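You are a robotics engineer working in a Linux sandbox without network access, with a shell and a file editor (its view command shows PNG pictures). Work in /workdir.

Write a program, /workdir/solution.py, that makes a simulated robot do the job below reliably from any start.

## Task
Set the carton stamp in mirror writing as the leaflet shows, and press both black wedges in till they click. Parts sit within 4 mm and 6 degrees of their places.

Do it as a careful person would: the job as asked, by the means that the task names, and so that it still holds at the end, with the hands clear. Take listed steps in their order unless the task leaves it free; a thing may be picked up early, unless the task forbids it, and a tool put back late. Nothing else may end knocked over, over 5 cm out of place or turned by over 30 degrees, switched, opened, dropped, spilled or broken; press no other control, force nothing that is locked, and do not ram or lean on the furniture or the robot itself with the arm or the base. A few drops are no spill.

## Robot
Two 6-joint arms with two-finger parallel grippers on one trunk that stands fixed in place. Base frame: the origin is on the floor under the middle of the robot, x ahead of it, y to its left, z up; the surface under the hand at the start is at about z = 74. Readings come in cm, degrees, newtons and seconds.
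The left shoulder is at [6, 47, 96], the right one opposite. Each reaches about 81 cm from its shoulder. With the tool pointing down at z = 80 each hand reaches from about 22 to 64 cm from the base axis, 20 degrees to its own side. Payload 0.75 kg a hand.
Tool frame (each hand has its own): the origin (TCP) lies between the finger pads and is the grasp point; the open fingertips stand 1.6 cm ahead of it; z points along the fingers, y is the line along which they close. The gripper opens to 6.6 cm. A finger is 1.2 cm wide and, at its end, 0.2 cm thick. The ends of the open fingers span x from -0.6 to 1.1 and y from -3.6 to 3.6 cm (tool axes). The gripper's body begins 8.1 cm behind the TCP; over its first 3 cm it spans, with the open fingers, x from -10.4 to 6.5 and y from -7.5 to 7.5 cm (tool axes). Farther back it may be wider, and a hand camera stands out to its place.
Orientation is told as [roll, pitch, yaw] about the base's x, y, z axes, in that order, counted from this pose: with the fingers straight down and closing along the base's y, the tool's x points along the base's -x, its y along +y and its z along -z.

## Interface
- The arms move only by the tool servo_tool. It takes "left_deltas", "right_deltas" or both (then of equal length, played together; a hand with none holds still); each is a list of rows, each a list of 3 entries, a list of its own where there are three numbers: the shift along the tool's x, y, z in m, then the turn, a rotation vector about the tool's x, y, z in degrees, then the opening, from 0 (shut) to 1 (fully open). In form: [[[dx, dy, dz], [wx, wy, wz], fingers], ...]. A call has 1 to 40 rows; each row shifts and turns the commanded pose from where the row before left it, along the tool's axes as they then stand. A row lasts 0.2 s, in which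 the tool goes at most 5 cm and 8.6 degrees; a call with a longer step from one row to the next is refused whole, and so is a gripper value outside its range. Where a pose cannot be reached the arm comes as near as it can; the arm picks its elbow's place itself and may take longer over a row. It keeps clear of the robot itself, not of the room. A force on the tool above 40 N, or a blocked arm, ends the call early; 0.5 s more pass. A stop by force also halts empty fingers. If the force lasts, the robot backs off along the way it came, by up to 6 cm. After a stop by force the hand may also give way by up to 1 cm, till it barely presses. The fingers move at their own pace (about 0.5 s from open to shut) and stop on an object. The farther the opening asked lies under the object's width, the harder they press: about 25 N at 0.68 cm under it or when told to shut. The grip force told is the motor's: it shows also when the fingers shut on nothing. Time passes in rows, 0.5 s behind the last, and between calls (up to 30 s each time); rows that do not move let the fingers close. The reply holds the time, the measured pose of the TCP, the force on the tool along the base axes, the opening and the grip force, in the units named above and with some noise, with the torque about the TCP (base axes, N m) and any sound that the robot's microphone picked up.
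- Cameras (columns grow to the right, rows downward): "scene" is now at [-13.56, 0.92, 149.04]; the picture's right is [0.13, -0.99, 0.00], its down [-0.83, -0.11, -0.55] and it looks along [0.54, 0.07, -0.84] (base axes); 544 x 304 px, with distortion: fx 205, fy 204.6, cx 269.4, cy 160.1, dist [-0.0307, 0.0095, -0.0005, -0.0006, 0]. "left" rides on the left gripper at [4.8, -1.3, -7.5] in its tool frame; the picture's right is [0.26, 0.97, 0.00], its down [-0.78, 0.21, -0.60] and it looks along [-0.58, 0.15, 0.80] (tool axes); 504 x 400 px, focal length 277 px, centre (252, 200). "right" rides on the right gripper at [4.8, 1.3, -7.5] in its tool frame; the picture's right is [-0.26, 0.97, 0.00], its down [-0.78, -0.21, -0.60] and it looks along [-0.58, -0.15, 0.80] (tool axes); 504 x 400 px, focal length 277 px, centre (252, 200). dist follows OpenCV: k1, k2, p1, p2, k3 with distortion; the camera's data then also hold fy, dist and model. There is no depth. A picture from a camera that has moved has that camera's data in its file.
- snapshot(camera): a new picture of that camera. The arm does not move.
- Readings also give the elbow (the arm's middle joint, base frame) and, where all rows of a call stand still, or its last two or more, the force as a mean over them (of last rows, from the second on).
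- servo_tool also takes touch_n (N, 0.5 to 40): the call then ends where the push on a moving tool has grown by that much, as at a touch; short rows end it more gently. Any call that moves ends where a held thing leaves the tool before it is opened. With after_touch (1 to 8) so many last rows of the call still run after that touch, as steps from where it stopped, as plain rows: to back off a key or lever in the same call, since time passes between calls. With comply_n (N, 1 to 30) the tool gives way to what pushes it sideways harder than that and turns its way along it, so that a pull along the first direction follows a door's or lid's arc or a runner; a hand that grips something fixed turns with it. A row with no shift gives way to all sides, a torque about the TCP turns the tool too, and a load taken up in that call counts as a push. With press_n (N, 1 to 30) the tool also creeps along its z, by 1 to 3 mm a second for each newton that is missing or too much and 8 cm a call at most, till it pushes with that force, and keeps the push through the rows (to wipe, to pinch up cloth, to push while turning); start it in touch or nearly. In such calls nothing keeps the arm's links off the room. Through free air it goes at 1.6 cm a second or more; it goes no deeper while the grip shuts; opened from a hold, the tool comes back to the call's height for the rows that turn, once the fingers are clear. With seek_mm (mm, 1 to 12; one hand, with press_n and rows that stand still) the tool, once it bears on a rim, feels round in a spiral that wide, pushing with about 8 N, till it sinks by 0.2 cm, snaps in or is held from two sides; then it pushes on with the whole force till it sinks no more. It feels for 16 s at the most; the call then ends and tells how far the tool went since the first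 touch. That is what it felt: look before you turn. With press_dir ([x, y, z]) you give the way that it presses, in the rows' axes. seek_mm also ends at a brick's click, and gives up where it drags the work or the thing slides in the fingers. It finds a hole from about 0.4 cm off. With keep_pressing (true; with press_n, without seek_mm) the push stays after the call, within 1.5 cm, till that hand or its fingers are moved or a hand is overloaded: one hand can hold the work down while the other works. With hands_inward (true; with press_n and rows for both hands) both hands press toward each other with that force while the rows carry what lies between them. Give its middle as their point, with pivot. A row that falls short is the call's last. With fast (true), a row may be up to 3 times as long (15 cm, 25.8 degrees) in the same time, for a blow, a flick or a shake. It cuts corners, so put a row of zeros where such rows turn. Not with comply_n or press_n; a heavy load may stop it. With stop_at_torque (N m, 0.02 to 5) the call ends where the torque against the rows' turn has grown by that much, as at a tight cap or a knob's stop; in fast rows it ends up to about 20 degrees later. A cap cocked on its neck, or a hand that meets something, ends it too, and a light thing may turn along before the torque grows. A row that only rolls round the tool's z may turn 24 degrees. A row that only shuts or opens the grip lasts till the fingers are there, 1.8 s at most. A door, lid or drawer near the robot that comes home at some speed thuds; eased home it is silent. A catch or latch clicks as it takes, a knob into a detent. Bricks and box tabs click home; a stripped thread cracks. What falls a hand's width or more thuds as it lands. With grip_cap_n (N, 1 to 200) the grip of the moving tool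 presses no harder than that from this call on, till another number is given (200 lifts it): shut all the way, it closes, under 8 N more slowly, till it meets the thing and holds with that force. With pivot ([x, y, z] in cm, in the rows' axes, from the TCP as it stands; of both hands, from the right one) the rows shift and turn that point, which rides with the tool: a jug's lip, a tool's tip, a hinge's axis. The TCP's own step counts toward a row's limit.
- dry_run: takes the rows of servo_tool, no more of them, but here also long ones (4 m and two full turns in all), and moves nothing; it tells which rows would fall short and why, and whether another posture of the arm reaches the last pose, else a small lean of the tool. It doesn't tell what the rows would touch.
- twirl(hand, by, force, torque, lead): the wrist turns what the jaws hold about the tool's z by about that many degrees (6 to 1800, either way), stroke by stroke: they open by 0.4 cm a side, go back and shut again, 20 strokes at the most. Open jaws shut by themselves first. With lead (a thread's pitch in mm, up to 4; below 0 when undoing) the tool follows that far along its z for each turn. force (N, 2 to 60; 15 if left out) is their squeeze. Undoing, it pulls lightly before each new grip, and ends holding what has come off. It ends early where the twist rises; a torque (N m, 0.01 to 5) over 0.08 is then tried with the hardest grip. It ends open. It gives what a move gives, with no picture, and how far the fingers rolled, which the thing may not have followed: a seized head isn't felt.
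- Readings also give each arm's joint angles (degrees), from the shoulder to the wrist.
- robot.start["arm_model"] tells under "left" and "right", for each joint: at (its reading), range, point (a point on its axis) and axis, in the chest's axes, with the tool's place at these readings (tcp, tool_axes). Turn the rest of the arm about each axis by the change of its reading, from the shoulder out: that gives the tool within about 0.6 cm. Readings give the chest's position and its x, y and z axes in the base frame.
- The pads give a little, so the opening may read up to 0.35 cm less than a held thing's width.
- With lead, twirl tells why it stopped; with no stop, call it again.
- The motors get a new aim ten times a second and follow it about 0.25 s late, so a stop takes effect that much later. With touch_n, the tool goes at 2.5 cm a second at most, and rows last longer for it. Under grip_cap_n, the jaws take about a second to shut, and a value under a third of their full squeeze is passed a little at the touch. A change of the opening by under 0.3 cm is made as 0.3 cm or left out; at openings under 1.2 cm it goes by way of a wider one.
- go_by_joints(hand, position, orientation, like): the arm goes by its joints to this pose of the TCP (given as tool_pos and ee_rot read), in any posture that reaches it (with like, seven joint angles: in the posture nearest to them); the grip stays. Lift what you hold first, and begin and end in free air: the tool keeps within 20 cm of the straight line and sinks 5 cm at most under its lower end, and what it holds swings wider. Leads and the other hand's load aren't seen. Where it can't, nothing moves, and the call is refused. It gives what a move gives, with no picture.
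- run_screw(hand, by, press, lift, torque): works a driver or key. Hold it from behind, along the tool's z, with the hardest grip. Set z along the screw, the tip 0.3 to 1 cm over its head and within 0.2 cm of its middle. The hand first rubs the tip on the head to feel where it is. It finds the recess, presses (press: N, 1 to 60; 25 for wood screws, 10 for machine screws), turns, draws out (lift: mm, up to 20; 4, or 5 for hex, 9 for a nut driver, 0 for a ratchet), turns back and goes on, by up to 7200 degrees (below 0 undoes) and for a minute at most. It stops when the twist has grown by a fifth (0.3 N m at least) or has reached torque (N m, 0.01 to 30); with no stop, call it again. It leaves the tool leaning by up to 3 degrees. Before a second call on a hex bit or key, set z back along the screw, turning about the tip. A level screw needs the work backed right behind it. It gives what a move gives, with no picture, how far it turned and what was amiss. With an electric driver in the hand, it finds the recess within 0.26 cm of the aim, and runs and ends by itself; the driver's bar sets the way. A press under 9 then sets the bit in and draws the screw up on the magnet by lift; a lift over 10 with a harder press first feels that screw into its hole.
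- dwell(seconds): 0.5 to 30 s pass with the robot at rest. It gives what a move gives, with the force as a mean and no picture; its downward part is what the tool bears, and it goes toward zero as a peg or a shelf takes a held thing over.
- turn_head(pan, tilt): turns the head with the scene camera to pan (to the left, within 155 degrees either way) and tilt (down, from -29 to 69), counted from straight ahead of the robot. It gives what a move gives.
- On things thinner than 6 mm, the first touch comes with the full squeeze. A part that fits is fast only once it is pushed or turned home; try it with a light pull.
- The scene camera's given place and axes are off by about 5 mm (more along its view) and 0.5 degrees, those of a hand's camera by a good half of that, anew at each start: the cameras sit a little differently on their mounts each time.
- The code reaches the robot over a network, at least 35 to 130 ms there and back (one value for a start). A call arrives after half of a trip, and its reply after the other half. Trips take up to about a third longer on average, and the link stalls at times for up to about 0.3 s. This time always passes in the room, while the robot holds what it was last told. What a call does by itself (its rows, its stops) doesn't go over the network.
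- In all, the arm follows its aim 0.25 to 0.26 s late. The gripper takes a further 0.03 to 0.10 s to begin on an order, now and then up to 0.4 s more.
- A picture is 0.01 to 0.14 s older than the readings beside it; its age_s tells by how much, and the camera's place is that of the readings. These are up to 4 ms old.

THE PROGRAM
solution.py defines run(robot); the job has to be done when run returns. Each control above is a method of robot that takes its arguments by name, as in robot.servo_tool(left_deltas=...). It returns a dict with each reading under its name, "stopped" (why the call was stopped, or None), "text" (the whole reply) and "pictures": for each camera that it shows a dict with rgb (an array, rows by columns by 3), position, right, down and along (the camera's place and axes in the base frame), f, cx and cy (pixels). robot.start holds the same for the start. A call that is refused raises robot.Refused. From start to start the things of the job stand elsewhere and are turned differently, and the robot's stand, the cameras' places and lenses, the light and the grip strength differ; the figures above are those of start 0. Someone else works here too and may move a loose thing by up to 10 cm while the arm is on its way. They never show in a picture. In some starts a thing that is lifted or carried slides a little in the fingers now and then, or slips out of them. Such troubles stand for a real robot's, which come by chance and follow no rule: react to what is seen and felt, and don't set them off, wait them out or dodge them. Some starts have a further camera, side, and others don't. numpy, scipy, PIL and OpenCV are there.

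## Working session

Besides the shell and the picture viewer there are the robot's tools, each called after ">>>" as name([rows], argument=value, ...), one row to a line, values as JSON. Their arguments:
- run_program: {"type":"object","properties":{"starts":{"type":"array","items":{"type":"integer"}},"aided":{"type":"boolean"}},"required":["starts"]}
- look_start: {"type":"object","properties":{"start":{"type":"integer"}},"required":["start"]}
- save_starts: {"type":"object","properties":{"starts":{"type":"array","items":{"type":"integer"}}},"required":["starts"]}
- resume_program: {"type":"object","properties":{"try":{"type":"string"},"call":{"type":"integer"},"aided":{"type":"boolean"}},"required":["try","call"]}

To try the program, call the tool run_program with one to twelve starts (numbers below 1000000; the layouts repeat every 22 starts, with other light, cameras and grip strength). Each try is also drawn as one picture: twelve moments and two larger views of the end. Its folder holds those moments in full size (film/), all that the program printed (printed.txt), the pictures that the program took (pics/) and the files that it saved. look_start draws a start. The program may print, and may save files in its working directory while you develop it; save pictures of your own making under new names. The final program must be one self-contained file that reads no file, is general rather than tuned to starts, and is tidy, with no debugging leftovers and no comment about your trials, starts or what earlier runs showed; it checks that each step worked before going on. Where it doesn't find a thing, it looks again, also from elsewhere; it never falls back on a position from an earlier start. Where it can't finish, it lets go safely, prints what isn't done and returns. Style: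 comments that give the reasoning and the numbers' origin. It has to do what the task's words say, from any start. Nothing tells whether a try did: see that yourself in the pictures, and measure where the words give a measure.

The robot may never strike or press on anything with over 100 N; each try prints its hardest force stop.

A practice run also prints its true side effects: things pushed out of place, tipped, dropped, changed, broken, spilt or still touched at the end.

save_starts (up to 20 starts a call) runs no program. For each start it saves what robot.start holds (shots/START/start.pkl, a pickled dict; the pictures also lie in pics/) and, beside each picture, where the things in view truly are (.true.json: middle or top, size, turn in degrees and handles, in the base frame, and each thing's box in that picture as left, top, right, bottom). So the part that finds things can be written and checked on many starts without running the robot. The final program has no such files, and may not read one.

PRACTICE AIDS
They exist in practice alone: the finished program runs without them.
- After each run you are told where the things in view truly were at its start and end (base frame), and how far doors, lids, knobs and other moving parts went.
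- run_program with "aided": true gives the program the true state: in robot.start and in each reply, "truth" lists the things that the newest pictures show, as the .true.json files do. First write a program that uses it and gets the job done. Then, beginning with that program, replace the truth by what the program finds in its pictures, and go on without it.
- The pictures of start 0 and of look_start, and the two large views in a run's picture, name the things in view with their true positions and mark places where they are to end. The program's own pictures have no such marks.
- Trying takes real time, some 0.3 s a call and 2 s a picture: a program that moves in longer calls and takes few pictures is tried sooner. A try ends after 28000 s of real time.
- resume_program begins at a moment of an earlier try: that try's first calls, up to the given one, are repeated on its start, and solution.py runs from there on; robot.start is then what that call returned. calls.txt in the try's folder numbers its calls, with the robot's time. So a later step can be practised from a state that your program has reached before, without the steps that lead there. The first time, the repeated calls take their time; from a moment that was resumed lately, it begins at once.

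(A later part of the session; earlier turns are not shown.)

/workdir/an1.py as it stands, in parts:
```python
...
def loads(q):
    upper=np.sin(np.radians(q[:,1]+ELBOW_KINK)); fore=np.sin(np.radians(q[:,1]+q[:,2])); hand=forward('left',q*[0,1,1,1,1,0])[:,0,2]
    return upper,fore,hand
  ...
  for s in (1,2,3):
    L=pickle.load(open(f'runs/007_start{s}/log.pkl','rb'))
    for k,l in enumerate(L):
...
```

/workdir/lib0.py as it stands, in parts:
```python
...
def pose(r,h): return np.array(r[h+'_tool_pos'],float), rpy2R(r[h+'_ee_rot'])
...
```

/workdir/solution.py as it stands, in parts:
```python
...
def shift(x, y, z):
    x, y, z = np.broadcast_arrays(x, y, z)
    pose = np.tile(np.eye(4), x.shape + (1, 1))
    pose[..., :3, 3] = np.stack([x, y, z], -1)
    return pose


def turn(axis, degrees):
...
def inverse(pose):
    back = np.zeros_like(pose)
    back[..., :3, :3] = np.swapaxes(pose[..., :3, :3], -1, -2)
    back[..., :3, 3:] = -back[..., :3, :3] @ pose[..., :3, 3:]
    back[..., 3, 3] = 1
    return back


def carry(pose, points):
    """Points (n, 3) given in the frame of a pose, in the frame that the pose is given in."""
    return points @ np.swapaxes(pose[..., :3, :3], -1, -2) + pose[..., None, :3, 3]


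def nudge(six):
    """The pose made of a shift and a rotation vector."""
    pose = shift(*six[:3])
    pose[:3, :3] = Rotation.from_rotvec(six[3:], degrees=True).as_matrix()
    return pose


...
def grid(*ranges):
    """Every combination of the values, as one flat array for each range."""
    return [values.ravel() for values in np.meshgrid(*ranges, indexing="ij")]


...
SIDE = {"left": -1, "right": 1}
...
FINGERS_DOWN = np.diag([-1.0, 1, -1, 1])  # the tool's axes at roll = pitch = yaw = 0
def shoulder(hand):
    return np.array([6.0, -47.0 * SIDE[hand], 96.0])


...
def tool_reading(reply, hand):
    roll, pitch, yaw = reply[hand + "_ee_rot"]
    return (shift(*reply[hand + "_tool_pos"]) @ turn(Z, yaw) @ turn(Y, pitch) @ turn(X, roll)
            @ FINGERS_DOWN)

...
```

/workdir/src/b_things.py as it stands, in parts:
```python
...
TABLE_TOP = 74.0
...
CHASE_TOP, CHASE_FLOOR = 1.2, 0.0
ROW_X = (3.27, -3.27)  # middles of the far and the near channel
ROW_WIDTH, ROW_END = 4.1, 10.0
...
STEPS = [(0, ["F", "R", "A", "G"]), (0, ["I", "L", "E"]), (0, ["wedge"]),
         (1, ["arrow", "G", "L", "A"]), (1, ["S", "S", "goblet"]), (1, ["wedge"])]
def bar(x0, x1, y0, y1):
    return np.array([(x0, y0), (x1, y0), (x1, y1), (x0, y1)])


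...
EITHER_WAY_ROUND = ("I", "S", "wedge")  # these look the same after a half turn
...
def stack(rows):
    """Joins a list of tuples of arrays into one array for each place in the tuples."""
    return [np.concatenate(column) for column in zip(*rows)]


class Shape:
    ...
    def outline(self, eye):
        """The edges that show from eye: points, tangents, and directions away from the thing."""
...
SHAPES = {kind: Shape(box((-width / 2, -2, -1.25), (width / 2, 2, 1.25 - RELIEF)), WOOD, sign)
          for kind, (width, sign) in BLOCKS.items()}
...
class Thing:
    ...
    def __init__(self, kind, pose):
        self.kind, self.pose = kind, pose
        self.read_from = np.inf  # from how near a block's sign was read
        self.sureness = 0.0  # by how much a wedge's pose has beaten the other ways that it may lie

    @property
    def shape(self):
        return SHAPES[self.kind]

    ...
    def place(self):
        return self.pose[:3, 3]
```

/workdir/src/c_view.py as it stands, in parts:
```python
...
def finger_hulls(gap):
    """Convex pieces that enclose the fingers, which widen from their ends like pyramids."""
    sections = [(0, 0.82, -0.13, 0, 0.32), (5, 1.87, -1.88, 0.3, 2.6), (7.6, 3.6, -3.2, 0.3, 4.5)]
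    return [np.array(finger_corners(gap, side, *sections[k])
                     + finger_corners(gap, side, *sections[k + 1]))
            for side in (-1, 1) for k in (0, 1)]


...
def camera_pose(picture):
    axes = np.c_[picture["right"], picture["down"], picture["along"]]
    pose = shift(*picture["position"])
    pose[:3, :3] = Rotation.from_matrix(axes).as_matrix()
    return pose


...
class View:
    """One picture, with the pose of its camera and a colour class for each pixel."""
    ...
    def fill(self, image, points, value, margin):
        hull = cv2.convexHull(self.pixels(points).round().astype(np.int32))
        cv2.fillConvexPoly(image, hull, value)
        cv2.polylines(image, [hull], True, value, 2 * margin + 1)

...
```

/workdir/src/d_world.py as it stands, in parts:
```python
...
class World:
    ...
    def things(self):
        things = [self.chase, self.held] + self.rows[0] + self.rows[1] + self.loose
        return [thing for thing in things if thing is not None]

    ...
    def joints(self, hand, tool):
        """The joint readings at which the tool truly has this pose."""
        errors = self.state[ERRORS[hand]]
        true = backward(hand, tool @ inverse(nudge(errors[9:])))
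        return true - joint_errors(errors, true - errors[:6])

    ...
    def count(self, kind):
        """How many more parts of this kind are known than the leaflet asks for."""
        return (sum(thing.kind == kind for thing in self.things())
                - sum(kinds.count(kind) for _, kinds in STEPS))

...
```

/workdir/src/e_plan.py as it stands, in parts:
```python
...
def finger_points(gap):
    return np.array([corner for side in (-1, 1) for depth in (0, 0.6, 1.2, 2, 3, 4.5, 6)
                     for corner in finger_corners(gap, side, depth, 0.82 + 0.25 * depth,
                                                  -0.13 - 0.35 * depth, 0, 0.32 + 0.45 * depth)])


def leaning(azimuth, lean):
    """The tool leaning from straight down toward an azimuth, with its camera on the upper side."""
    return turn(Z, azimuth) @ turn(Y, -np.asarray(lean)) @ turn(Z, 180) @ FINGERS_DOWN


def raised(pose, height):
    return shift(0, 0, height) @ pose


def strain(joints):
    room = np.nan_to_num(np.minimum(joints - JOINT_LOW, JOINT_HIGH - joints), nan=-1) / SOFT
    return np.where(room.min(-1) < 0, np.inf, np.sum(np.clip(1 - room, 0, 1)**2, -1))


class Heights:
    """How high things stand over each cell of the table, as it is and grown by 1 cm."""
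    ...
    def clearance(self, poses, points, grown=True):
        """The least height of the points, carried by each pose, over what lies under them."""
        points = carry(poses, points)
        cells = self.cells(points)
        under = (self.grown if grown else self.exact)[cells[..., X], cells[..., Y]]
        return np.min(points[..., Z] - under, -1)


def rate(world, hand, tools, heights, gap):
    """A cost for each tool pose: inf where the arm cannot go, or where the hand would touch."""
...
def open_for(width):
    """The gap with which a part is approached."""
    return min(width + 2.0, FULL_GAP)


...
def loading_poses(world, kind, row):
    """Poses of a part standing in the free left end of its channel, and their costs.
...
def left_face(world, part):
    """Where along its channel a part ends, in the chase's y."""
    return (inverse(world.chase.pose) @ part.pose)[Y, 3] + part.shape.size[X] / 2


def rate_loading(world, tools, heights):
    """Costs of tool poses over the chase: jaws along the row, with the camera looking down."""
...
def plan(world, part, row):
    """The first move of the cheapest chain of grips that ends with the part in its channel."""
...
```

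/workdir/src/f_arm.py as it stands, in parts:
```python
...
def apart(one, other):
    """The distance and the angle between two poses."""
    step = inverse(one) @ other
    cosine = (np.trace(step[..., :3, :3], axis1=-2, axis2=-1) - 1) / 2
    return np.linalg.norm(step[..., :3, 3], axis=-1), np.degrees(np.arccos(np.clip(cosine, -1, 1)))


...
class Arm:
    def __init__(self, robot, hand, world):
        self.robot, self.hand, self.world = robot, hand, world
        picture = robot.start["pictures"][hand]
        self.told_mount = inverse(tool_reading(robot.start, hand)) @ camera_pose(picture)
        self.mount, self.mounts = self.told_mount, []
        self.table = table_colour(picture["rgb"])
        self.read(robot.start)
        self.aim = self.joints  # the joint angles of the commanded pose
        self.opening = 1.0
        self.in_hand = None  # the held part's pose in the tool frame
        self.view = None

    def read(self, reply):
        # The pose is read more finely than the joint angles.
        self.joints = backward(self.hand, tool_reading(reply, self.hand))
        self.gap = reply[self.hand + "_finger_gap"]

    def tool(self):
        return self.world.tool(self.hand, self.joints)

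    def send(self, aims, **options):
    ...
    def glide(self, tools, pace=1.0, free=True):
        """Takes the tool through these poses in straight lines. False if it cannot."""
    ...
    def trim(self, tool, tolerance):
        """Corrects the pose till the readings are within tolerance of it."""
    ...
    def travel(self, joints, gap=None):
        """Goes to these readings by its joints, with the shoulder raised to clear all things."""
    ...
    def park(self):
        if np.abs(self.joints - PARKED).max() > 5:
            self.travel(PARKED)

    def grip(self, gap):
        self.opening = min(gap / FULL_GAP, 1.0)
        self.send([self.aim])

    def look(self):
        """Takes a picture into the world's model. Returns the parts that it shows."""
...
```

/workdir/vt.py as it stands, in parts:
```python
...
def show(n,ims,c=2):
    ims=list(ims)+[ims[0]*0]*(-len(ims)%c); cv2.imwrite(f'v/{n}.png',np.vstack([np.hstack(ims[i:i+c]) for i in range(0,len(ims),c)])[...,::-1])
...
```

```bash
cd /workdir; cat > src/g_job.py <<'EOF'


# ---------------------------------------------------------------------------------------------
# The job. There is no room for fingers between seated blocks, so the left hand sets each block
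# into the free left end of its channel and pushes it along toward the yellow bar.
# ---------------------------------------------------------------------------------------------
CELLS = np.stack(grid(np.arange(23, 78, 2.0), np.arange(-54, 55, 2.0), [TABLE_TOP + 1.2]), 1)


class Stuck(Exception):
    """A step of the job could not be done."""


def around(place, radius):
    """Weights for the table's cells, highest near a place."""
    return 1 / (1 + (np.linalg.norm(CELLS[:, :2] - place[:2], axis=1) / radius)**4)


def hovering(tool):
    """A pose drawn back from a grip, from which the camera sees the whole part."""
    return raised(tool @ shift(0, 0, -2), 2.2)


class Job:
    def __init__(self, robot):
        self.world = World()
        self.arms = {hand: Arm(robot, hand, self.world) for hand in SIDE}

    def use(self, hand):
        """An arm, once the other one is out of its way."""
        for arm in self.arms.values():
            if arm.hand != hand:
                arm.park()
        return self.arms[hand]

    # ----- Looking -----

    def in_sight(self, arm, cameras):
        """For each camera pose, the cells on which a part would show whole and near enough."""
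        local = carry(inverse(cameras), CELLS)
        pixels = local[..., :2] / np.maximum(local[..., 2:], 0.3) * arm.focal + arm.centre
        column, row = np.moveaxis(np.clip(pixels, 0, np.array(arm.free.shape[::-1]) - 1), -1, 0)
        # A part reaches some 2.8 cm from its middle.
        return ((arm.free[row.astype(int), column.astype(int)] * local[..., Z] > 2.8 * arm.focal)
                & (np.linalg.norm(local, axis=-1) < FAR - 6))

    def view_most(self, weights, hands=tuple(SIDE)):
        """Looks from where most of the weighted cells show. Returns those that did."""
        heights, options = Heights(self.world), []
        x, y, z, lean, spin = grid(np.arange(32, 70, 6), np.arange(-48, 49, 6), [16, 23],
                                   [20, 35, 50], [-30, 0, 30])
        for hand in hands:
            arm, (from_x, from_y, _) = self.arms[hand], shoulder(hand)
            azimuth = np.degrees(np.arctan2(y - from_y, x - from_x)) + spin
            tools = shift(x, y, TABLE_TOP + z) @ leaning(azimuth, lean)
            tools = tools[(rate(self.world, hand, tools, heights, FULL_GAP) < 0.1)
                          & (heights.clearance(tools, finger_points(FULL_GAP)) > 5)]
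            score = self.in_sight(arm, tools @ arm.mount) @ weights
            options.append((score.max(), hand, tools[np.argmax(score)]))
        _, hand, tool = max(options, key=lambda option: option[0])
        arm = self.use(hand)
        arm.travel(self.world.joints(hand, tool), FULL_GAP)
        arm.look()
        return self.in_sight(arm, arm.tool() @ arm.mount)

    def search(self, found, weights, most, hands=tuple(SIDE)):
        """Looks over the table, the weightiest cells first, till found() or for most views."""
        for _ in range(most):
            if found():
                break
            weights = weights * (1 - 0.9 * self.view_most(weights, hands))
        return found()

    def survey(self):
        world = self.world
        middle = around(np.array([54, 0]), 12)
        if not self.search(lambda: world.chase is not None, middle, 8):
            raise Stuck("the chase was not found")
        for hand, arm in self.arms.items():
            if arm.view is None:
                self.view_most(around(world.chase.place, 12), [hand])
        self.search(lambda: len(world.loose) >= sum(len(kinds) for _, kinds in STEPS),
                    1 - 0.9 * around(world.chase.place, 12), 12)

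    def inspect(self, part):
        """Looks at a part from near by: at a block from above, at a wedge along its chamfers."""
        heights = Heights(self.world)
        azimuth, lean = grid(np.arange(0, 360, 10), np.arange(-10, 66, 5))
        tools = shift(*part.place) @ leaning(azimuth, lean) @ shift(3, 0, -7)
        sight = tools[:, :3, :3] @ [-0.47, 0, 0.88]
        if part.kind == "wedge":
            cost = 4 * np.abs(np.abs(sight @ part.pose[:3, Y]) - 0.7)
        else:
            cost = 4 * (1 + sight[:, Z])
        for earlier in part.sights:
            cost = cost + 10 * np.clip(sight @ earlier - 0.85, 0, 1)
        cost = np.where(heights.clearance(tools, finger_points(FULL_GAP)) > 1.5, cost, np.inf)
        cost = cost + [rate(self.world, hand, tools, heights, FULL_GAP) for hand in SIDE]
        k, best = np.unravel_index(np.argmin(cost), cost.shape)
        part.sights.append(sight[best])
        if np.isfinite(cost.min()):
            arm = self.use(list(SIDE)[k])
            arm.travel(self.world.joints(arm.hand, tools[best]), FULL_GAP)
            arm.look()

    def find(self, kind, near):
        """The loose parts of a kind, after a search if none is known."""
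        world = self.world

        def known():
            return [part for part in world.loose if part.kind == kind]

        for most in (4, 14):
            # A block that was misread from afar shows as one too many of another kind.
            for part in list(world.loose):
                if not known() and world.count(part.kind) > 0 and part in world.loose:
                    self.inspect(part)
            if self.search(known, around(near, 12) + 0.03, most):
                return known()
        raise Stuck(f"no loose '{kind}' was found")

    # ----- Handling -----

    def pick(self, move):
        """Takes a part up. False if it does not lie as planned, or is not in the jaws."""
        world, part = self.world, move.part
        arm, kind, planned = self.use(move.hand), part.kind, part.pose
        arm.travel(world.joints(arm.hand, hovering(move.tool())), FULL_GAP)
        if part not in arm.look() or part.kind != kind:
            return False
        if kind in EITHER_WAY_ROUND and part.pose[:3, Y] @ planned[:3, Y] < 0:
            part.pose = part.pose @ turn(Z, 180)
        distance, angle = apart(planned, part.pose)
        tool = move.tool()
        if distance > 2 or angle > 15:
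            return False
        arm.opening = open_for(move.width) / FULL_GAP
        if not arm.glide([hovering(tool), tool @ shift(0, 0, -0.8), tool]):
            return False
        arm.trim(tool, 0.2)
        arm.grip(0)
        # The pads give by up to 0.35 cm.
        if -0.45 < arm.gap - move.width < 0.15:
            world.loose.remove(part)
            world.held, arm.in_hand = part, inverse(move.grip)
            arm.glide([raised(arm.tool(), 3)])
            return True
        arm.grip(open_for(move.width))
        arm.glide([hovering(arm.tool())])
        return False

    def let_go(self, arm, room):
        part = self.world.held
        part.pose = arm.tool() @ arm.in_hand
        arm.grip(arm.gap + room)
        self.world.held = arm.in_hand = None
        return part

    def still_held(self, arm):
        """Looks at the part in the jaws. One that has slipped out is to be searched for."""
        if arm.gap > 0.9:
            arm.look()
            return True
        self.world.held = arm.in_hand = None
        return False

    def set_down(self, arm, goal):
        """Stands the held part on the table."""
        world, part = self.world, self.world.held
        arm.travel(world.joints(arm.hand, raised(goal @ inverse(arm.in_hand), 2.5)))
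        if not self.still_held(arm):
            return
        lowest = carry(goal, part.shape.corners)[:, Z].min()
        tool = raised(goal @ inverse(arm.in_hand), TABLE_TOP - lowest)
        arm.glide([raised(tool, 1.5), tool], free=False)
        self.let_go(arm, 1.6).pose = goal
        world.loose.append(part)
        arm.glide([hovering(arm.tool())])

    def seat(self, arm, row):
        """The best pose in the chase's frame for the part as it is held, or None."""
        world = self.world
        seats, cost = loading_poses(world, world.held.kind, row)
        cost = cost + rate_loading(world, world.chase.pose @ seats @ inverse(arm.in_hand),
                                   Heights(world))
        return seats[np.argmin(cost)] if np.isfinite(cost.min()) else None

    def load(self, arm, row):
        """Sets the held part into its channel."""
        world, part = self.world, self.world.held
        seat = self.seat(arm, row)

        def tool(height):
            return raised(world.chase.pose @ seat @ inverse(arm.in_hand), height)

        arm.travel(world.joints(arm.hand, tool(3.5)))
        if not self.still_held(arm):
            return False
        for _ in range(3):
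            arm.glide([tool(2.4), tool(1.7)])
            arm.look()
            arm.trim(tool(1.6), [0.06, 0.2, 0.3])
            arm.glide([tool(-0.1)], pace=0.5, free=False)
            arm.look()
            if (inverse(world.chase.pose) @ part.pose)[Z, 3] < seat[Z, 3] + 0.35:
                break
        self.let_go(arm, 0.8).pose = world.chase.pose @ seat
        world.rows[row].append(part)
        return True

    def push(self, row, goal):
        """Pushes the row along with the left fingertip, till its last block ends at goal.

        The open hand is rolled so that the other finger passes over the letters. The tip dips
        into the channel, as a narrow block would tip over if it were pushed high up.
        """
        world, arm = self.world, self.arms["left"]
        start = left_face(world, world.rows[row][-1]) + 0.35
        y = np.linspace(start, min(goal, start), 12)
        z = CHASE_FLOOR + np.clip(1.3 - 0.8 * (ROW_END - 0.45 - y), 0.5, 1.3)
        lean, roll = grid(np.arange(15, 41, 2.5), np.arange(22, 36, 2))
        tools = (world.chase.pose @ shift(ROW_X[row], y, z) @ turn(X, -roll[:, None])
                 @ leaning(0, lean[:, None]) @ shift(0.13, FULL_GAP / 2, -FINGERTIP[Z]))
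        room = Heights(world).clearance(tools, BODY).min(1)
        cost = (strain(world.joints("left", tools)).max(1) + np.abs(lean - 28) / 30
                + np.abs(roll - 25) / 20 + np.clip(2.5 - room, 0, 2.5)**2)
        tools = tools[np.argmin(cost)]
        arm.glide([raised(arm.tool(), 2.2)])
        arm.opening = 1.0
        arm.glide([raised(tools[0], 2.2), tools[0]], pace=2)
        arm.glide(tools[1:], pace=0.8, free=False)
        back = world.chase.pose @ shift(0, 0.5, 0) @ inverse(world.chase.pose) @ tools[-1]
        arm.glide([back, raised(back, 4)], pace=2)
        face = goal
        for part in world.rows[row][::-1]:
            face = min(face, left_face(world, part)) - part.shape.size[X]
            half = 180 * ((inverse(world.chase.pose) @ part.pose)[X, Y] < 0)
            part.pose = (world.chase.pose @ shift(ROW_X[row], face + part.shape.size[X] / 2,
                                                  CHASE_FLOOR + part.shape.size[Z] / 2)
                         @ turn(Z, half - 90))
        arm.look()

    def set_part(self, row, kind):
        world = self.world
        near = world.chase.place
        for _ in range(12):
            parts = self.find(kind, near)
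            moves = [move for move in (plan(world, part, row) for part in parts) if move]
            if not moves:
                raise Stuck(f"no way was found to bring the '{kind}' to the chase")
            move = min(moves, key=lambda move: move.cost)
            near = move.part.place
            if kind == "wedge" and move.part.sureness < 1 and len(move.part.sights) < 3:
                self.inspect(move.part)
            elif self.pick(move):
                arm = self.arms[move.hand]
                if move.goal is not None:
                    self.set_down(arm, move.goal)
                elif self.load(arm, row):
                    return
        raise Stuck(f"the '{kind}' could not be set")

    def do(self):
        self.survey()
        for row, kinds in STEPS:
            for kind in kinds:
                self.set_part(row, kind)
                self.finish_part(row, kind)

    def finish_part(self, row, kind):
        world = self.world
        if kind == "wedge":
            arm = self.arms["left"]
            arm.glide([raised(arm.tool(), 4)])
            arm.look()
            return
        # The left hand does not reach to the yellow bar, so a row's first four blocks go only
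        # as far as the fourth one's place, and push each other home.
        first = next(kinds for r, kinds in STEPS if r == row)
        length = max(sum(SHAPES[kind].size[X] for kind in first),
                     sum(part.shape.size[X] for part in world.rows[row]))
        self.push(row, length - ROW_END - 0.1)


def run(robot):
    try:
        Job(robot).do()
    except Stuck as trouble:
        print("Not done:", trouble)
EOF
python - <<'EOF'
s=open('/workdir/src/b_things.py').read()
s=s.replace("that it may lie\n","that it may lie\n        self.sights = []  # the directions from which it has been inspected\n")
open('/workdir/src/b_things.py','w').write(s)
s=open('/workdir/src/f_arm.py').read()
s=s.replace("""        self.view = None

""","""        self.view = None
        # For each pixel, how many pixels away the open fingers and the picture's border are.
        view = View(picture, self.mount, self.table)
        self.focal, self.centre = view.focal, view.centre
        free = np.pad(np.ones(np.array(view.colours.shape) - 2, np.uint8), 1)
        for hull in finger_hulls(FULL_GAP):
            view.fill(free, hull, 0, 2)
        self.free = cv2.distanceTransform(free, cv2.DIST_L2, 5)

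""")
open('/workdir/src/f_arm.py','w').write(s)
EOF
cat > dev_tail.py <<'EOF'


# ======================= DEV ONLY =======================
import sys, types, pickle, time, traceback, base64, zlib
_m = types.ModuleType('sol'); sys.modules['sol'] = _m
for _c in (Thing, World, Arm, Job, Move, View):
    _c.__module__ = 'sol'; setattr(_m, _c.__name__, _c)
def _gs(self): return {k: (None if k == 'robot' else (True if k == 'view' and v is not None else v)) for k, v in self.__dict__.items() if k != 'free'}
Arm.__getstate__ = _gs
np.set_printoptions(precision=2, suppress=True, linewidth=200)
LOG = dict(calls=[], looks=[], marks=[], follows=[], lines=[])
class Rec:
    def __init__(self, robot, n=0): self.r, self.start, self.Refused, self.n, self.truth, self.t = robot, robot.start, robot.Refused, n, None, 0
    def __getattr__(self, name):
        def call(**kw):
            r = getattr(self.r, name)(**kw); self.n += 1
            self.t = r.get('t', self.t)
            d = {k: v for k, v in r.items() if k != 'pictures'}
            if name == 'snapshot':
                d['pic'] = {k: v for k, v in r['pictures'][kw['camera']].items() if k != 'rgb'}; self.truth = r.get('truth')
            else: d.pop('truth', None)
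            LOG['calls'].append((self.n, name, {k: (len(v) if 'deltas' in k else v) for k, v in kw.items()}, d))
            if name != 'snapshot':
                if r['stopped']: say('   STOP', r['stopped'])
                for l in r['text'].split('\n'):
                    if any(w in l.lower() for w in ('sound', 'click', 'thud', 'short', 'crack')): say('   TEXT', l[:200])
            r.pop('truth', None)
            return r
        return call
def say(*a):
    LOG['lines'].append(f"{REC.n:4d} " + ' '.join(str(x) for x in a))
def tname(n): return {'arrow block':'arrow','goblet block':'goblet','locking wedge':'wedge','stamp chase':'chase'}.get(n) or (n.split()[1].upper() if n.startswith('letter') else n)
def _wrap(cls, name, before=None, after=None):
    f = getattr(cls, name)
    def g(self, *a, **k):
        c = before(self, *a, **k) if before else None
        r = f(self, *a, **k)
        if after: after(self, c, r, *a, **k)
        return r
    setattr(cls, name, g)
def _lb(self): return pickle.dumps(self), time.process_time()
def _la(self, c, r):
    W = self.world; errs = []
    for t in ([W.chase] if W.chase else []) + list(r):
        T = [x for x in (REC.truth or []) if tname(x['name']) == t.kind]
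        if T:
            x = min(T, key=lambda x: np.linalg.norm(x['centre'] - t.place)); d = t.place - x['centre']
            if t is W.held or t is W.chase or np.linalg.norm(d) > 1.0: errs.append(f"{t.kind}{'*' if t is W.held else ''}{d.round(1)}")
    LOG['looks'].append(dict(n=REC.n, hand=self.hand, before=c[0], after=pickle.dumps(self), truth=REC.truth))
    say('  look', self.hand[0], ' '.join(t.kind[:2] for t in r), '|', *errs, f"{time.process_time() - c[1]:.1f}s")
_wrap(Arm, 'look', _lb, _la)
def _fb(self, path, *a, **k): return self.joints.copy(), self.aim.copy()
def _fa(self, c, r, path, pace=None, free=True):
    path = np.atleast_2d(path)
    LOG['follows'].append(dict(n=REC.n, hand=self.hand, q0=c[0], aim0=c[1], path=path[-12:], q=self.joints.copy(), aim=self.aim.copy(), free=free, ok=r, held=self.in_hand is not None))
_wrap(Arm, 'follow', _fb, _fa)
_wrap(Arm, 'glide', None, lambda s, c, r, tools, *a, **k: None if r else say('   GLIDE FAILED', s.world.joints(s.hand, tools[-1])))
_wrap(Arm, 'trim', lambda s, *a: REC.n, lambda s, c, r, tool, tol: say('   trim', REC.n - c, r, s.tool()[:3, 3] - tool[:3, 3]))
_wrap(Arm, 'grip', None, lambda s, c, r, gap: say('   grip', round(gap, 2), '->', s.gap))
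def _mark(name):
    def b(self, *a, **k):
        LOG['marks'].append((REC.n, name, pickle.dumps(self)))
        desc = []
        for x in a:
            if isinstance(x, Move): desc.append(f"{x.part.kind} {x.part.place.round(1)} {x.hand} w{x.width} cost {x.cost:.1f} q{self.world.joints(x.hand, x.tool()).round()} goal {None if x.goal is None else x.goal[:3, 3].round(1)}")
            elif isinstance(x, Thing): desc.append(f"{x.kind} {x.place.round(1)} sure {x.sureness:.1f}")
            elif isinstance(x, (str, int, float)): desc.append(x if not isinstance(x, float) else round(x, 2))
        say(name.upper(), *desc)
    _wrap(Job, name, b, lambda s, c, r, *a, **k: say(' ', name, '->', r) if r is False else None)
for _n in 'survey inspect pick set_down load push set_part press'.split():
    if hasattr(Job, _n): _mark(_n)
def dev_main(job): job.do()
RESUME = None
#EXTRA
def run(robot):
    global REC
    REC = Rec(robot, RESUME[0] if RESUME else 0); t0 = time.process_time()
    try:
        if RESUME:
            job = pickle.loads(zlib.decompress(base64.b64decode(RESUME[1])))
            for arm in job.arms.values():
                arm.robot = REC; arm.free = pickle.loads(zlib.decompress(base64.b64decode(RESUME[2])))[arm.hand].astype(np.float32)
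        else: job = Job(REC)
        LOG['free'] = {h: a.free.round().astype(np.uint8) for h, a in job.arms.items()}
        dev_main(job)
    except Stuck as e:
        say('STUCK', e); print('Not done:', e)
    except Exception:
        say(traceback.format_exc()); print(traceback.format_exc()[-700:])
    print('calls', REC.n, 'looks', len(LOG['looks']), 't', REC.t, 'cpu', round(time.process_time() - t0))
    open('log.txt', 'w').write('\n'.join(LOG['lines']) + '\n'); open('log.pkl', 'wb').write(zlib.compress(pickle.dumps(LOG)))
EOF
cat > build.py <<'EOF'
import sys, glob, pickle, zlib, base64
# build.py final | dev [extra.py] [run_dir call]
src=''.join(open(f).read() for f in sorted(glob.glob('/workdir/src/?_*.py')))
a=sys.argv[1:]
if a[0]!='final':
    tail=open('/workdir/dev_tail.py').read(); extra=''
    if len(a)>1 and a[1]!='-': extra=open(a[1]).read()
    if len(a)>2:
        L=pickle.loads(zlib.decompress(open(a[2]+'/log.pkl','rb').read())); n=int(a[3])
        m=[m for m in L['marks'] if m[0]==n][-1]; enc=lambda b:base64.b64encode(zlib.compress(b)).decode()
        extra+=f"\nRESUME=({n},'{enc(m[2])}','{enc(pickle.dumps(L['free']))}')\n"; print('resume at',m[:2])
    src+=tail.replace('#EXTRA',extra)
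open('/workdir/solution.py','w').write(src); compile(src,'s','exec')
EOF
cat > x1.py <<'EOF'
STEPS_ALL = STEPS
def dev_main(job):
    job.survey()
    for kind in "FRA":
        job.set_part(0, kind); job.finish_part(0, kind)
EOF
python build.py dev x1.py
cat > fake.py <<'EOF'
# a crude stand-in robot, to catch plain errors before a real try
import pickle, sys, numpy as np
exec(compile(open('solution.py').read(),'solution.py','exec'))
class R:
    class Refused(Exception): pass
    def __init__(s,n): s.start=pickle.load(open(f'shots/{n}/start.pkl','rb')); s.T={h:tool_reading(s.start,h) for h in SIDE}; s.m={h:inverse(s.T[h])@camera_pose(s.start['pictures'][h]) for h in SIDE}; s.g={h:6.6 for h in SIDE}
    def reply(s):
        r=dict(stopped=None,text='',t=0)
        for h in SIDE:
            r[h+'_tool_pos']=s.T[h][:3,3].tolist(); r[h+'_ee_rot']=Rotation.from_matrix((s.T[h]@FINGERS_DOWN)[:3,:3]).as_euler('xyz',degrees=True).tolist(); r[h+'_finger_gap']=s.g[h]
        return r
    def servo_tool(s,**k):
        for h in SIDE:
            rows=k.get(h+'_deltas',[]); assert len(rows)<=40
            for d,w,o in rows:
                assert np.linalg.norm(d)<=.05 and np.linalg.norm(w)<=8.6 and 0<=o<=1,(d,w,o)
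                s.T[h]=s.T[h]@nudge(np.r_[np.array(d)*100,w]); s.g[h]=6.6*o
        return s.reply()
    def snapshot(s,camera):
        C=s.T[camera]@s.m[camera]; p=dict(s.start['pictures'][camera],position=C[:3,3],right=C[:3,0],down=C[:3,1],along=C[:3,2])
        return dict(stopped=None,text='',pictures={camera:p})
import os; r=R(0); os.chdir('/tmp'); run(r); print(open('log.txt').read()[-1500:])
EOF
time python fake.py
```

```text
Not done: no way was found to bring the 'F' to the chase
calls 44 looks 16 t 0 cpu 82
   0 SURVEY
   3   look r  | 1.9s
   6   look l L | 6.8s
   8   look l L | 7.6s
  10   look l I E L A | 8.9s
  13   look r  | 1.5s
  16   look l L | 7.9s
  19   look r  | 1.6s
  21   look r  | 1.1s
  24   look l L I | 6.0s
  27   look r  | 1.5s
  29   look r  | 1.0s
  32   look l L | 5.5s
  35   look l  | 6.5s
  38   look r E | 1.5s
  41   look l F I | 11.5s
  44   look r  | 1.5s
  44 SET_PART 0 F
  44 STUCK no way was found to bring the 'F' to the chase

real	1m18.551s
user	1m20.741s
sys	0m1.628s
```

>>> run_program(starts=[0], aided=true)

```text
start 0: the program ran to its end; ended at 324 s after 103 calls; force stops 0; side effects: none; picture: runs/009_start0/film.png
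truly, at the start (base frame, cm): letter f block middle [37.9, 18.8, 75.2], turned -40.0 degrees; letter r block middle [27.3, 37.2, 75.2], turned 102.0 degrees; letter a block middle [43.4, 3.6, 75.2], turned -180.0 degrees; letter g block middle [45.2, -33.3, 75.2], turned -13.0 degrees; letter i block middle [33.8, 6.0, 75.2], turned -177.0 degrees; letter l block middle [44.0, 45.7, 75.2], turned 19.0 degrees; letter e block middle [38.3, -2.2, 75.2], turned 12.0 degrees; arrow block middle [43.5, 35.6, 75.2], turned 158.0 degrees; letter g block middle [49.4, 24.7, 75.2], turned -98.0 degrees; letter l block middle [34.3, 27.8, 75.2], turned -81.0 degrees; letter a block middle [65.4, 16.3, 75.2], turned 65.0 degrees; letter s block middle [66.2, 23.4, 75.2], turned 23.0 degrees; letter s block middle [39.4, -9.2, 75.2], turned -167.0 degrees; goblet block middle [57.5, -20.9, 75.2], turned 162.0 degrees; locking wedge middle [54.0, -32.8, 75.1], turned -161.0 degrees; locking wedge middle [30.0, -11.4, 75.1], turned -36.0 degrees
truly, at the end (base frame, cm): letter f block middle [57.3, -1.0, 76.6], turned -89.0 degrees; letter r block middle [57.3, 1.6, 76.6], turned -89.0 degrees; letter a block middle [57.3, 4.6, 76.6], turned -89.0 degrees; letter g block middle [45.2, -33.3, 75.2], turned -13.0 degrees; letter i block middle [33.8, 6.0, 75.2], turned -177.0 degrees; letter l block middle [44.0, 45.7, 75.2], turned 19.0 degrees; letter e block middle [38.3, -2.2, 75.2], turned 12.0 degrees; arrow block middle [43.5, 35.6, 75.2], turned 158.0 degrees; letter g block middle [49.4, 24.7, 75.2], turned -98.0 degrees; letter l block middle [34.3, 27.8, 75.2], turned -81.0 degrees; letter s block middle [66.2, 23.4, 75.2], turned 23.0 degrees; letter s block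 middle [39.4, -9.2, 75.2], turned -167.0 degrees; goblet block middle [57.5, -20.9, 75.2], turned 162.0 degrees; locking wedge middle [54.0, -32.8, 75.1], turned -161.0 degrees; locking wedge middle [30.0, -11.4, 75.1], turned -36.0 degrees; stamp chase middle [54.0, 5.0, 75.2], turned -90.0 degrees
calls 103 looks 29 t 324.2 cpu 13
```

```bash
cd /workdir; cat runs/009_start0/log.txt; ls runs/009_start0/pics/*png | wc -l
```

```text
   0 SURVEY
   3   look r A S | S[-0.5  0.9  0. ] 0.6s
   6   look l S G F | chase[-0.2  0.5  0. ] 0.5s
   9   look r S go G we | chase[-0.2  0.4  0. ] 0.4s
  12   look l G F S A ar L R | 0.7s
  15   look l A S F E I | chase[-0.1  0.2  0. ] 0.7s
  18   look r G we | 0.1s
  21   look l S A L | 0.9s
  24   look r A S go A | 0.1s
  27   look l G F ar R L | 0.3s
  30   look r we | 0.1s
  33   look l A G S A | 0.1s
  36   look l A F L E I | chase[-0.1 -0.1  0. ] 0.1s
  39   look r go G we | 0.1s
  42   look l A S F go S A E I | 0.4s
  42 SET_PART 0 F
  42 PICK F [37.8 18.7 75.2] left w2.4 cost 0.2 q[ 56.  39.  97. -33.  57. -51.] goal None
  44   look l F I | chase[-0.1 -0.   0. ] 0.2s
  45    trim 0 True [0.05 0.03 0.05]
  46    grip 0 -> 2.3
  47 LOAD 0
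  49   look l F | chase[-0.1 -0.   0. ] F*[-0.2 -0.1 -0.1] 0.1s
  51   look l F | chase[-0.1 -0.   0. ] F*[-0.1 -0.1  0. ] 0.1s
  52    trim 1 True [0.   0.03 0.03]
  54   look l F | chase[-0.1 -0.   0. ] F*[-0.1 -0.1 -0.1] 0.1s
  55    grip 3.1 -> 3.09
  55 PUSH 0 1.3
  60   look l F A S go E | chase[-0.1 -0.   0. ] 0.6s
  60 SET_PART 0 R
  60 PICK R [27.3 37.5 75.2] left w2.8 cost 0.2 q[ 12.  27. 125.  16.  57.  14.] goal None
  63   look l ar R | chase[-0.2 -0.   0. ] 0.2s
  64    trim 0 True [ 0.16 -0.05  0.07]
  65    grip 0 -> 2.7
  66 LOAD 0
  69   look l R F | chase[-0.2  0.   0. ] R*[-0.1 -0.1 -0.1] 0.1s
  71   look l R F | chase[-0.2  0.   0. ] R*[-0.1 -0.1 -0.1] 0.1s
  72    trim 1 True [-0.02  0.07 -0.23]
  74   look l R F | chase[-0.2  0.   0. ] R*[-0.1 -0.  -0.1] 0.3s
  75    grip 3.5 -> 3.5
  75 PUSH 0 1.3
  80   look l F R A S go E we | chase[-0.2  0.   0. ] wedge[27.4  8.7  1.2] 0.8s
  80 SET_PART 0 A
  80 PICK A [43.2  3.6 75.2] left w3.2 cost 1.5 q[ 43.  48.  75.  22.  44. 121.] goal None
  83   look l A E | chase[-0.2  0.   0. ] 0.2s
  84    trim 0 True [ 0.1  -0.01  0.04]
  85    grip 0 -> 3.09
  86 LOAD 0
  89   look l A F R we | chase[-0.2  0.   0. ] A*[-0.2  0.   0. ] wedge[27.2  7.9  1.1] 0.1s
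  91   look l A F R | chase[-0.2  0.   0. ] A*[-0.2 -0.1  0. ] 0.1s
  95    trim 4 False [ 0.12 -0.11  0.14]
  97   look l A F R | chase[-0.2  0.   0. ] A*[-0.2 -0.  -0. ] 0.1s
  98    grip 3.89 -> 3.89
  98 PUSH 0 1.3
 103   look l F R A S go E | chase[-0.2  0.   0. ] 0.2s
32
```

View /workdir/runs/009_start0/film.png

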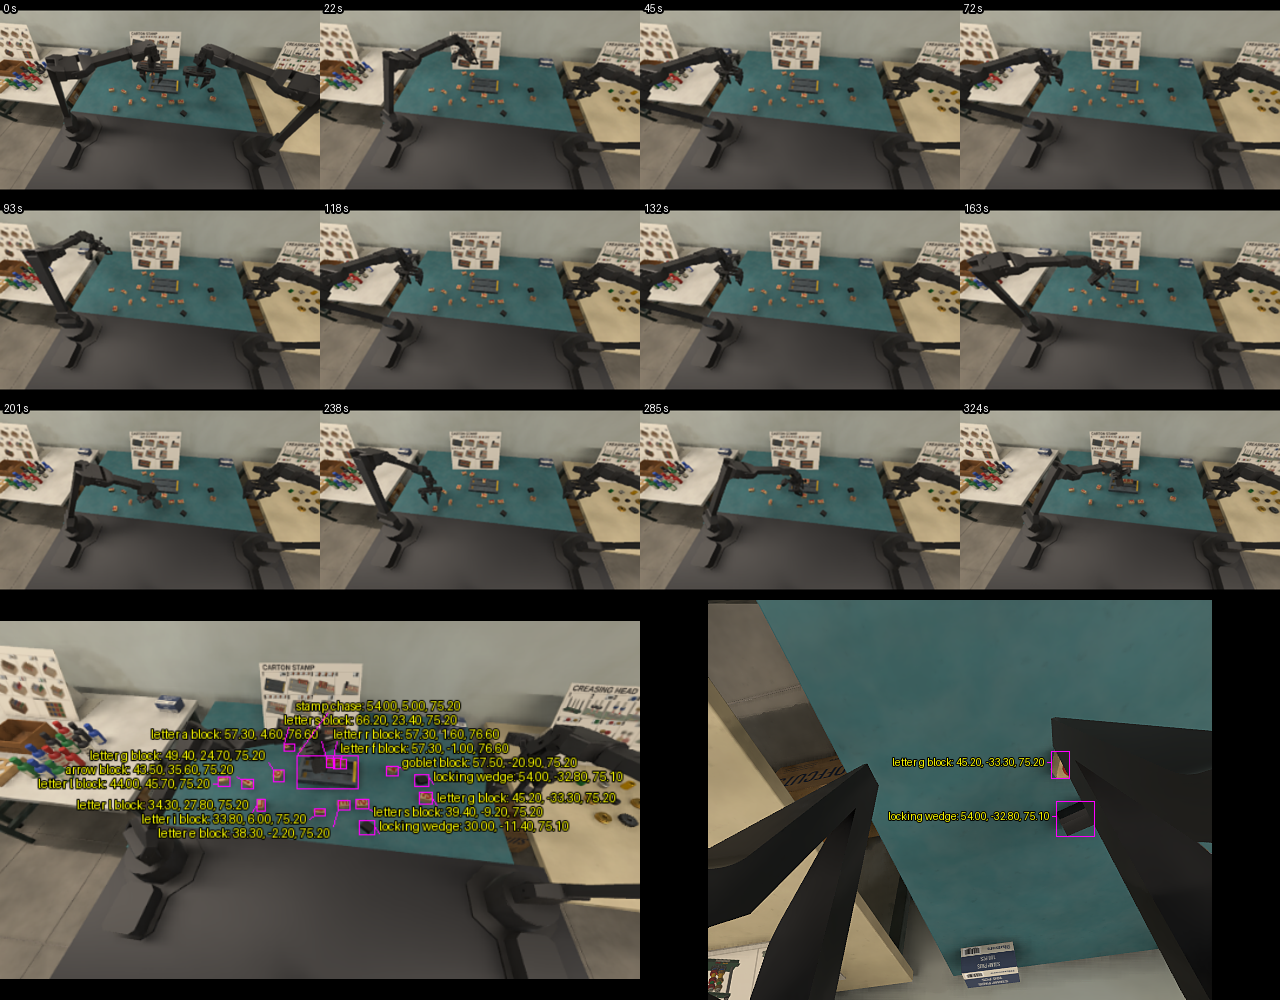

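```bash
cd /workdir; cat > ol.py <<'EOF'
# offline helpers
import sys, types, pickle, zlib, glob, time, json
for f in sorted(glob.glob('/workdir/src/?_*.py')): exec(compile('\n'*0+open(f).read(),f,'exec'))
_m = types.ModuleType('sol'); sys.modules['sol'] = _m
for _c in (Thing, World, Arm, Job, Move, View): setattr(_m, _c.__name__, _c)
np.set_printoptions(precision=2,suppress=True,linewidth=190)
def tname(n): return {'arrow block':'arrow','goblet block':'goblet','locking wedge':'wedge','stamp chase':'chase'}.get(n) or (n.split()[1].upper() if n.startswith('letter') else n)
class Run:
    def __init__(s,name):
        s.dir=name if '/' in name else glob.glob(f'/workdir/runs/{name}*')[0]
        s.L=pickle.loads(zlib.decompress(open(s.dir+'/log.pkl','rb').read()))
        s.calls={c[0]:c for c in s.L['calls']}; s.looks={l['n']:l for l in s.L['looks']}
        s.off=0 if glob.glob(f"{s.dir}/pics/{s.L['looks'][0]['n']:03d}_{s.L['looks'][0]['hand']}.png") else s.L['calls'][0][0]-1
    def picture(s,n):
        h=s.looks[n]['hand']; return dict(s.calls[n][3]['pic'],rgb=cv2.imread(f'{s.dir}/pics/{n-s.off:03d}_{h}.png')[...,::-1].copy())
    def after(s,n):
        a=pickle.loads(s.looks[n]['after']); tool=a.tool(); a.view=View(s.picture(n),tool@a.mount,a.table)
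        for hull in finger_hulls(a.gap): a.view.fill(a.view.colours,carry(tool,hull),HIDDEN,2)
        return a
    def before(s,n):
        a=pickle.loads(s.looks[n]['before']); p=s.picture(n)
        a.robot=types.SimpleNamespace(snapshot=lambda camera:{'pictures':{camera:p}}); return a
    def job(s,n): return pickle.loads([m for m in s.L['marks'] if m[0]==n][-1][2])
PAL=np.array([(0,110,110),(230,190,120),(255,0,0),(140,140,140),(20,20,60),(255,255,255)],np.uint8)
def draw(a,label='',k=2,classes=False):
    view=a.view; im=cv2.resize(PAL[view.colours] if classes else (255*(view.rgb/255)**0.75).astype('u1'),None,fx=k,fy=k,interpolation=cv2.INTER_CUBIC)
    for t in a.world.things():
        P=t.shape.outline(carry(inverse(t.pose),view.eye[None])[0])[0]
        if t.kind=='chase': P=np.vstack([P,CHASE_MARKS[0]])
        for u in (view.pixels(carry(t.pose,P))+.5)*k:
            if 0<=u[0]<im.shape[1] and 0<=u[1]<im.shape[0]: im[int(u[1]),int(u[0])]=(255,0,255) if t.kind=='chase' else (0,255,0) if t.kind=='wedge' else (255,255,255) if not classes else (0,0,255)
    im=im[::-1,::-1].copy(); cv2.putText(im,str(label),(3,14),0,0.5,(255,255,0),1); return im
def show(n,ims,c=3):
    ims=list(ims); c=min(c,len(ims)); ims+=[ims[0]*0]*(-len(ims)%c); cv2.imwrite(f'/workdir/v/{n}.png',np.vstack([np.hstack(ims[i:i+c]) for i in range(0,len(ims),c)])[...,::-1])
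EOF
cat > dv.py <<'EOF'
# dv.py run scale cols call[c]...
exec(open('/workdir/ol.py').read())
R=Run(sys.argv[1]); show('a',[draw(R.after(int(n.rstrip('c'))),n,float(sys.argv[2]),n.endswith('c')) for n in sys.argv[4:]],int(sys.argv[3]))
EOF
python dv.py 009 0.8 4 3 6 9 12 15 18 21 24 27 30 33 36 39 42 80 80c
```

```text
[ WARN:0@0.286] global loadsave.cpp:275 findDecoder imread_('/workdir/runs/009_start0/pics/003_right.png'): can't open/read file: check file path/integrity
Traceback (most recent call last):
  File "/workdir/dv.py", line 3, in <module>
    R=Run(sys.argv[1]); show('a',[draw(R.after(int(n.rstrip('c'))),n,float(sys.argv[2]),n.endswith('c')) for n in sys.argv[4:]],int(sys.argv[3]))
                                       ~~~~~~~^^^^^^^^^^^^^^^^^^^^
  File "<string>", line 17, in after
  File "<string>", line 15, in picture
TypeError: 'NoneType' object is not subscriptable
```

View /workdir/v/a.png

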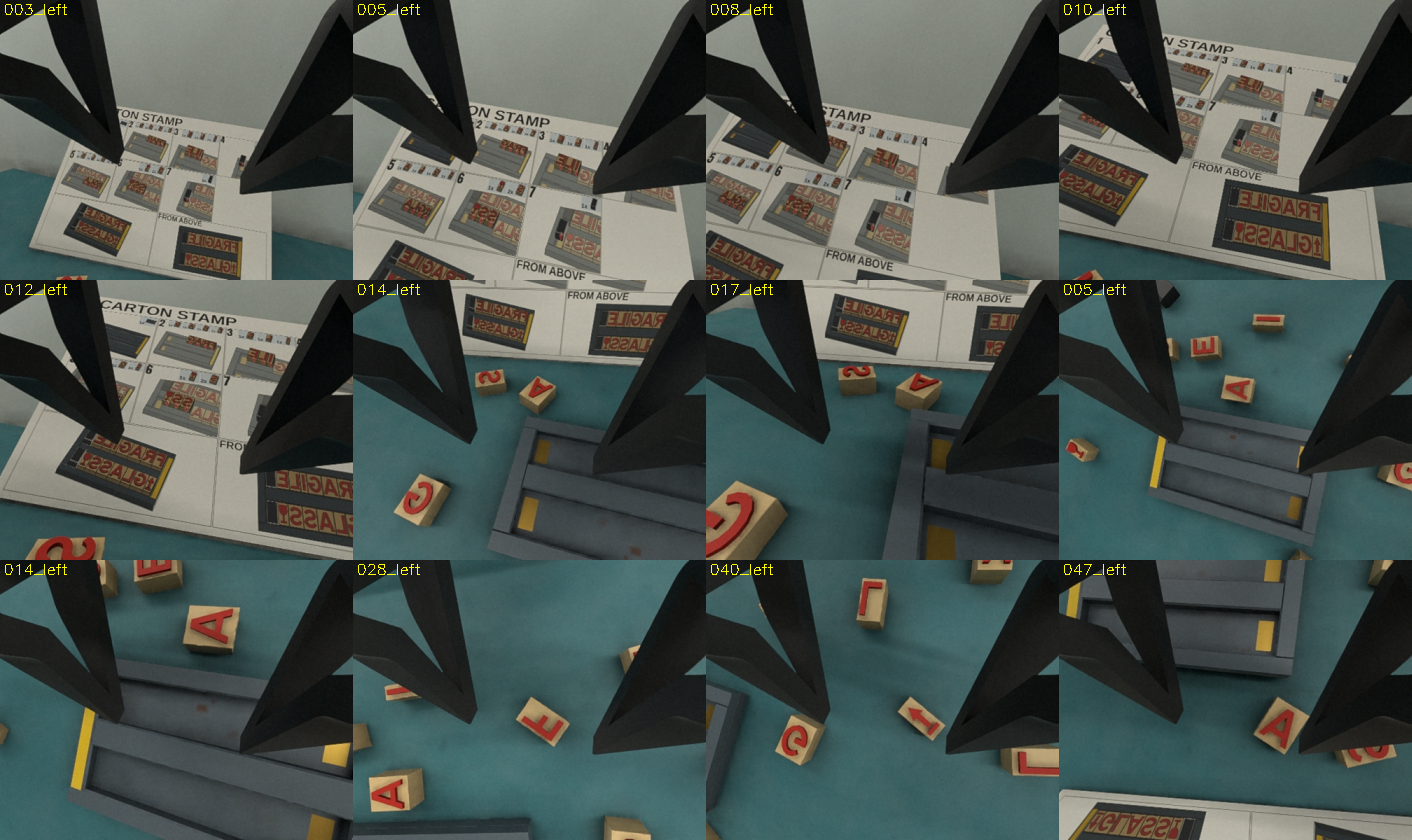

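```bash
cd /workdir; ls runs/009_start0/pics/*png | head -8; head -4 runs/009_start0/calls.txt
python - <<'EOF'
s=open('/workdir/ol.py').read()
i=s.index("        s.off=0"); j=s.index("    def picture")
s=s[:i]+"        pics=sorted((f for f in glob.glob(s.dir+'/pics/*.png') if '/000_' not in f),key=lambda f:int(f.split('/')[-1].split('_')[0])); s.pics=dict(zip(sorted(s.looks)[::-1],pics[::-1]))\n"+s[j:]
s=s.replace("cv2.imread(f'{s.dir}/pics/{n-s.off:03d}_{h}.png')","cv2.imread(s.pics[n])")
open('/workdir/ol.py','w').write(s)
EOF
python dv.py 009 0.8 4 3 6 9 12 15 18 21 24 27 30 33 36 39 42 80 80c
```

```text
runs/009_start0/pics/000_left.png
runs/009_start0/pics/000_right.png
runs/009_start0/pics/000_scene.png
runs/009_start0/pics/004_right.png
runs/009_start0/pics/009_left.png
runs/009_start0/pics/014_right.png
runs/009_start0/pics/019_left.png
runs/009_start0/pics/023_left.png
1 3.9 s servo_tool
2 9.6 s servo_tool
3 9.7 s snapshot
4 16.3 s servo_tool
```

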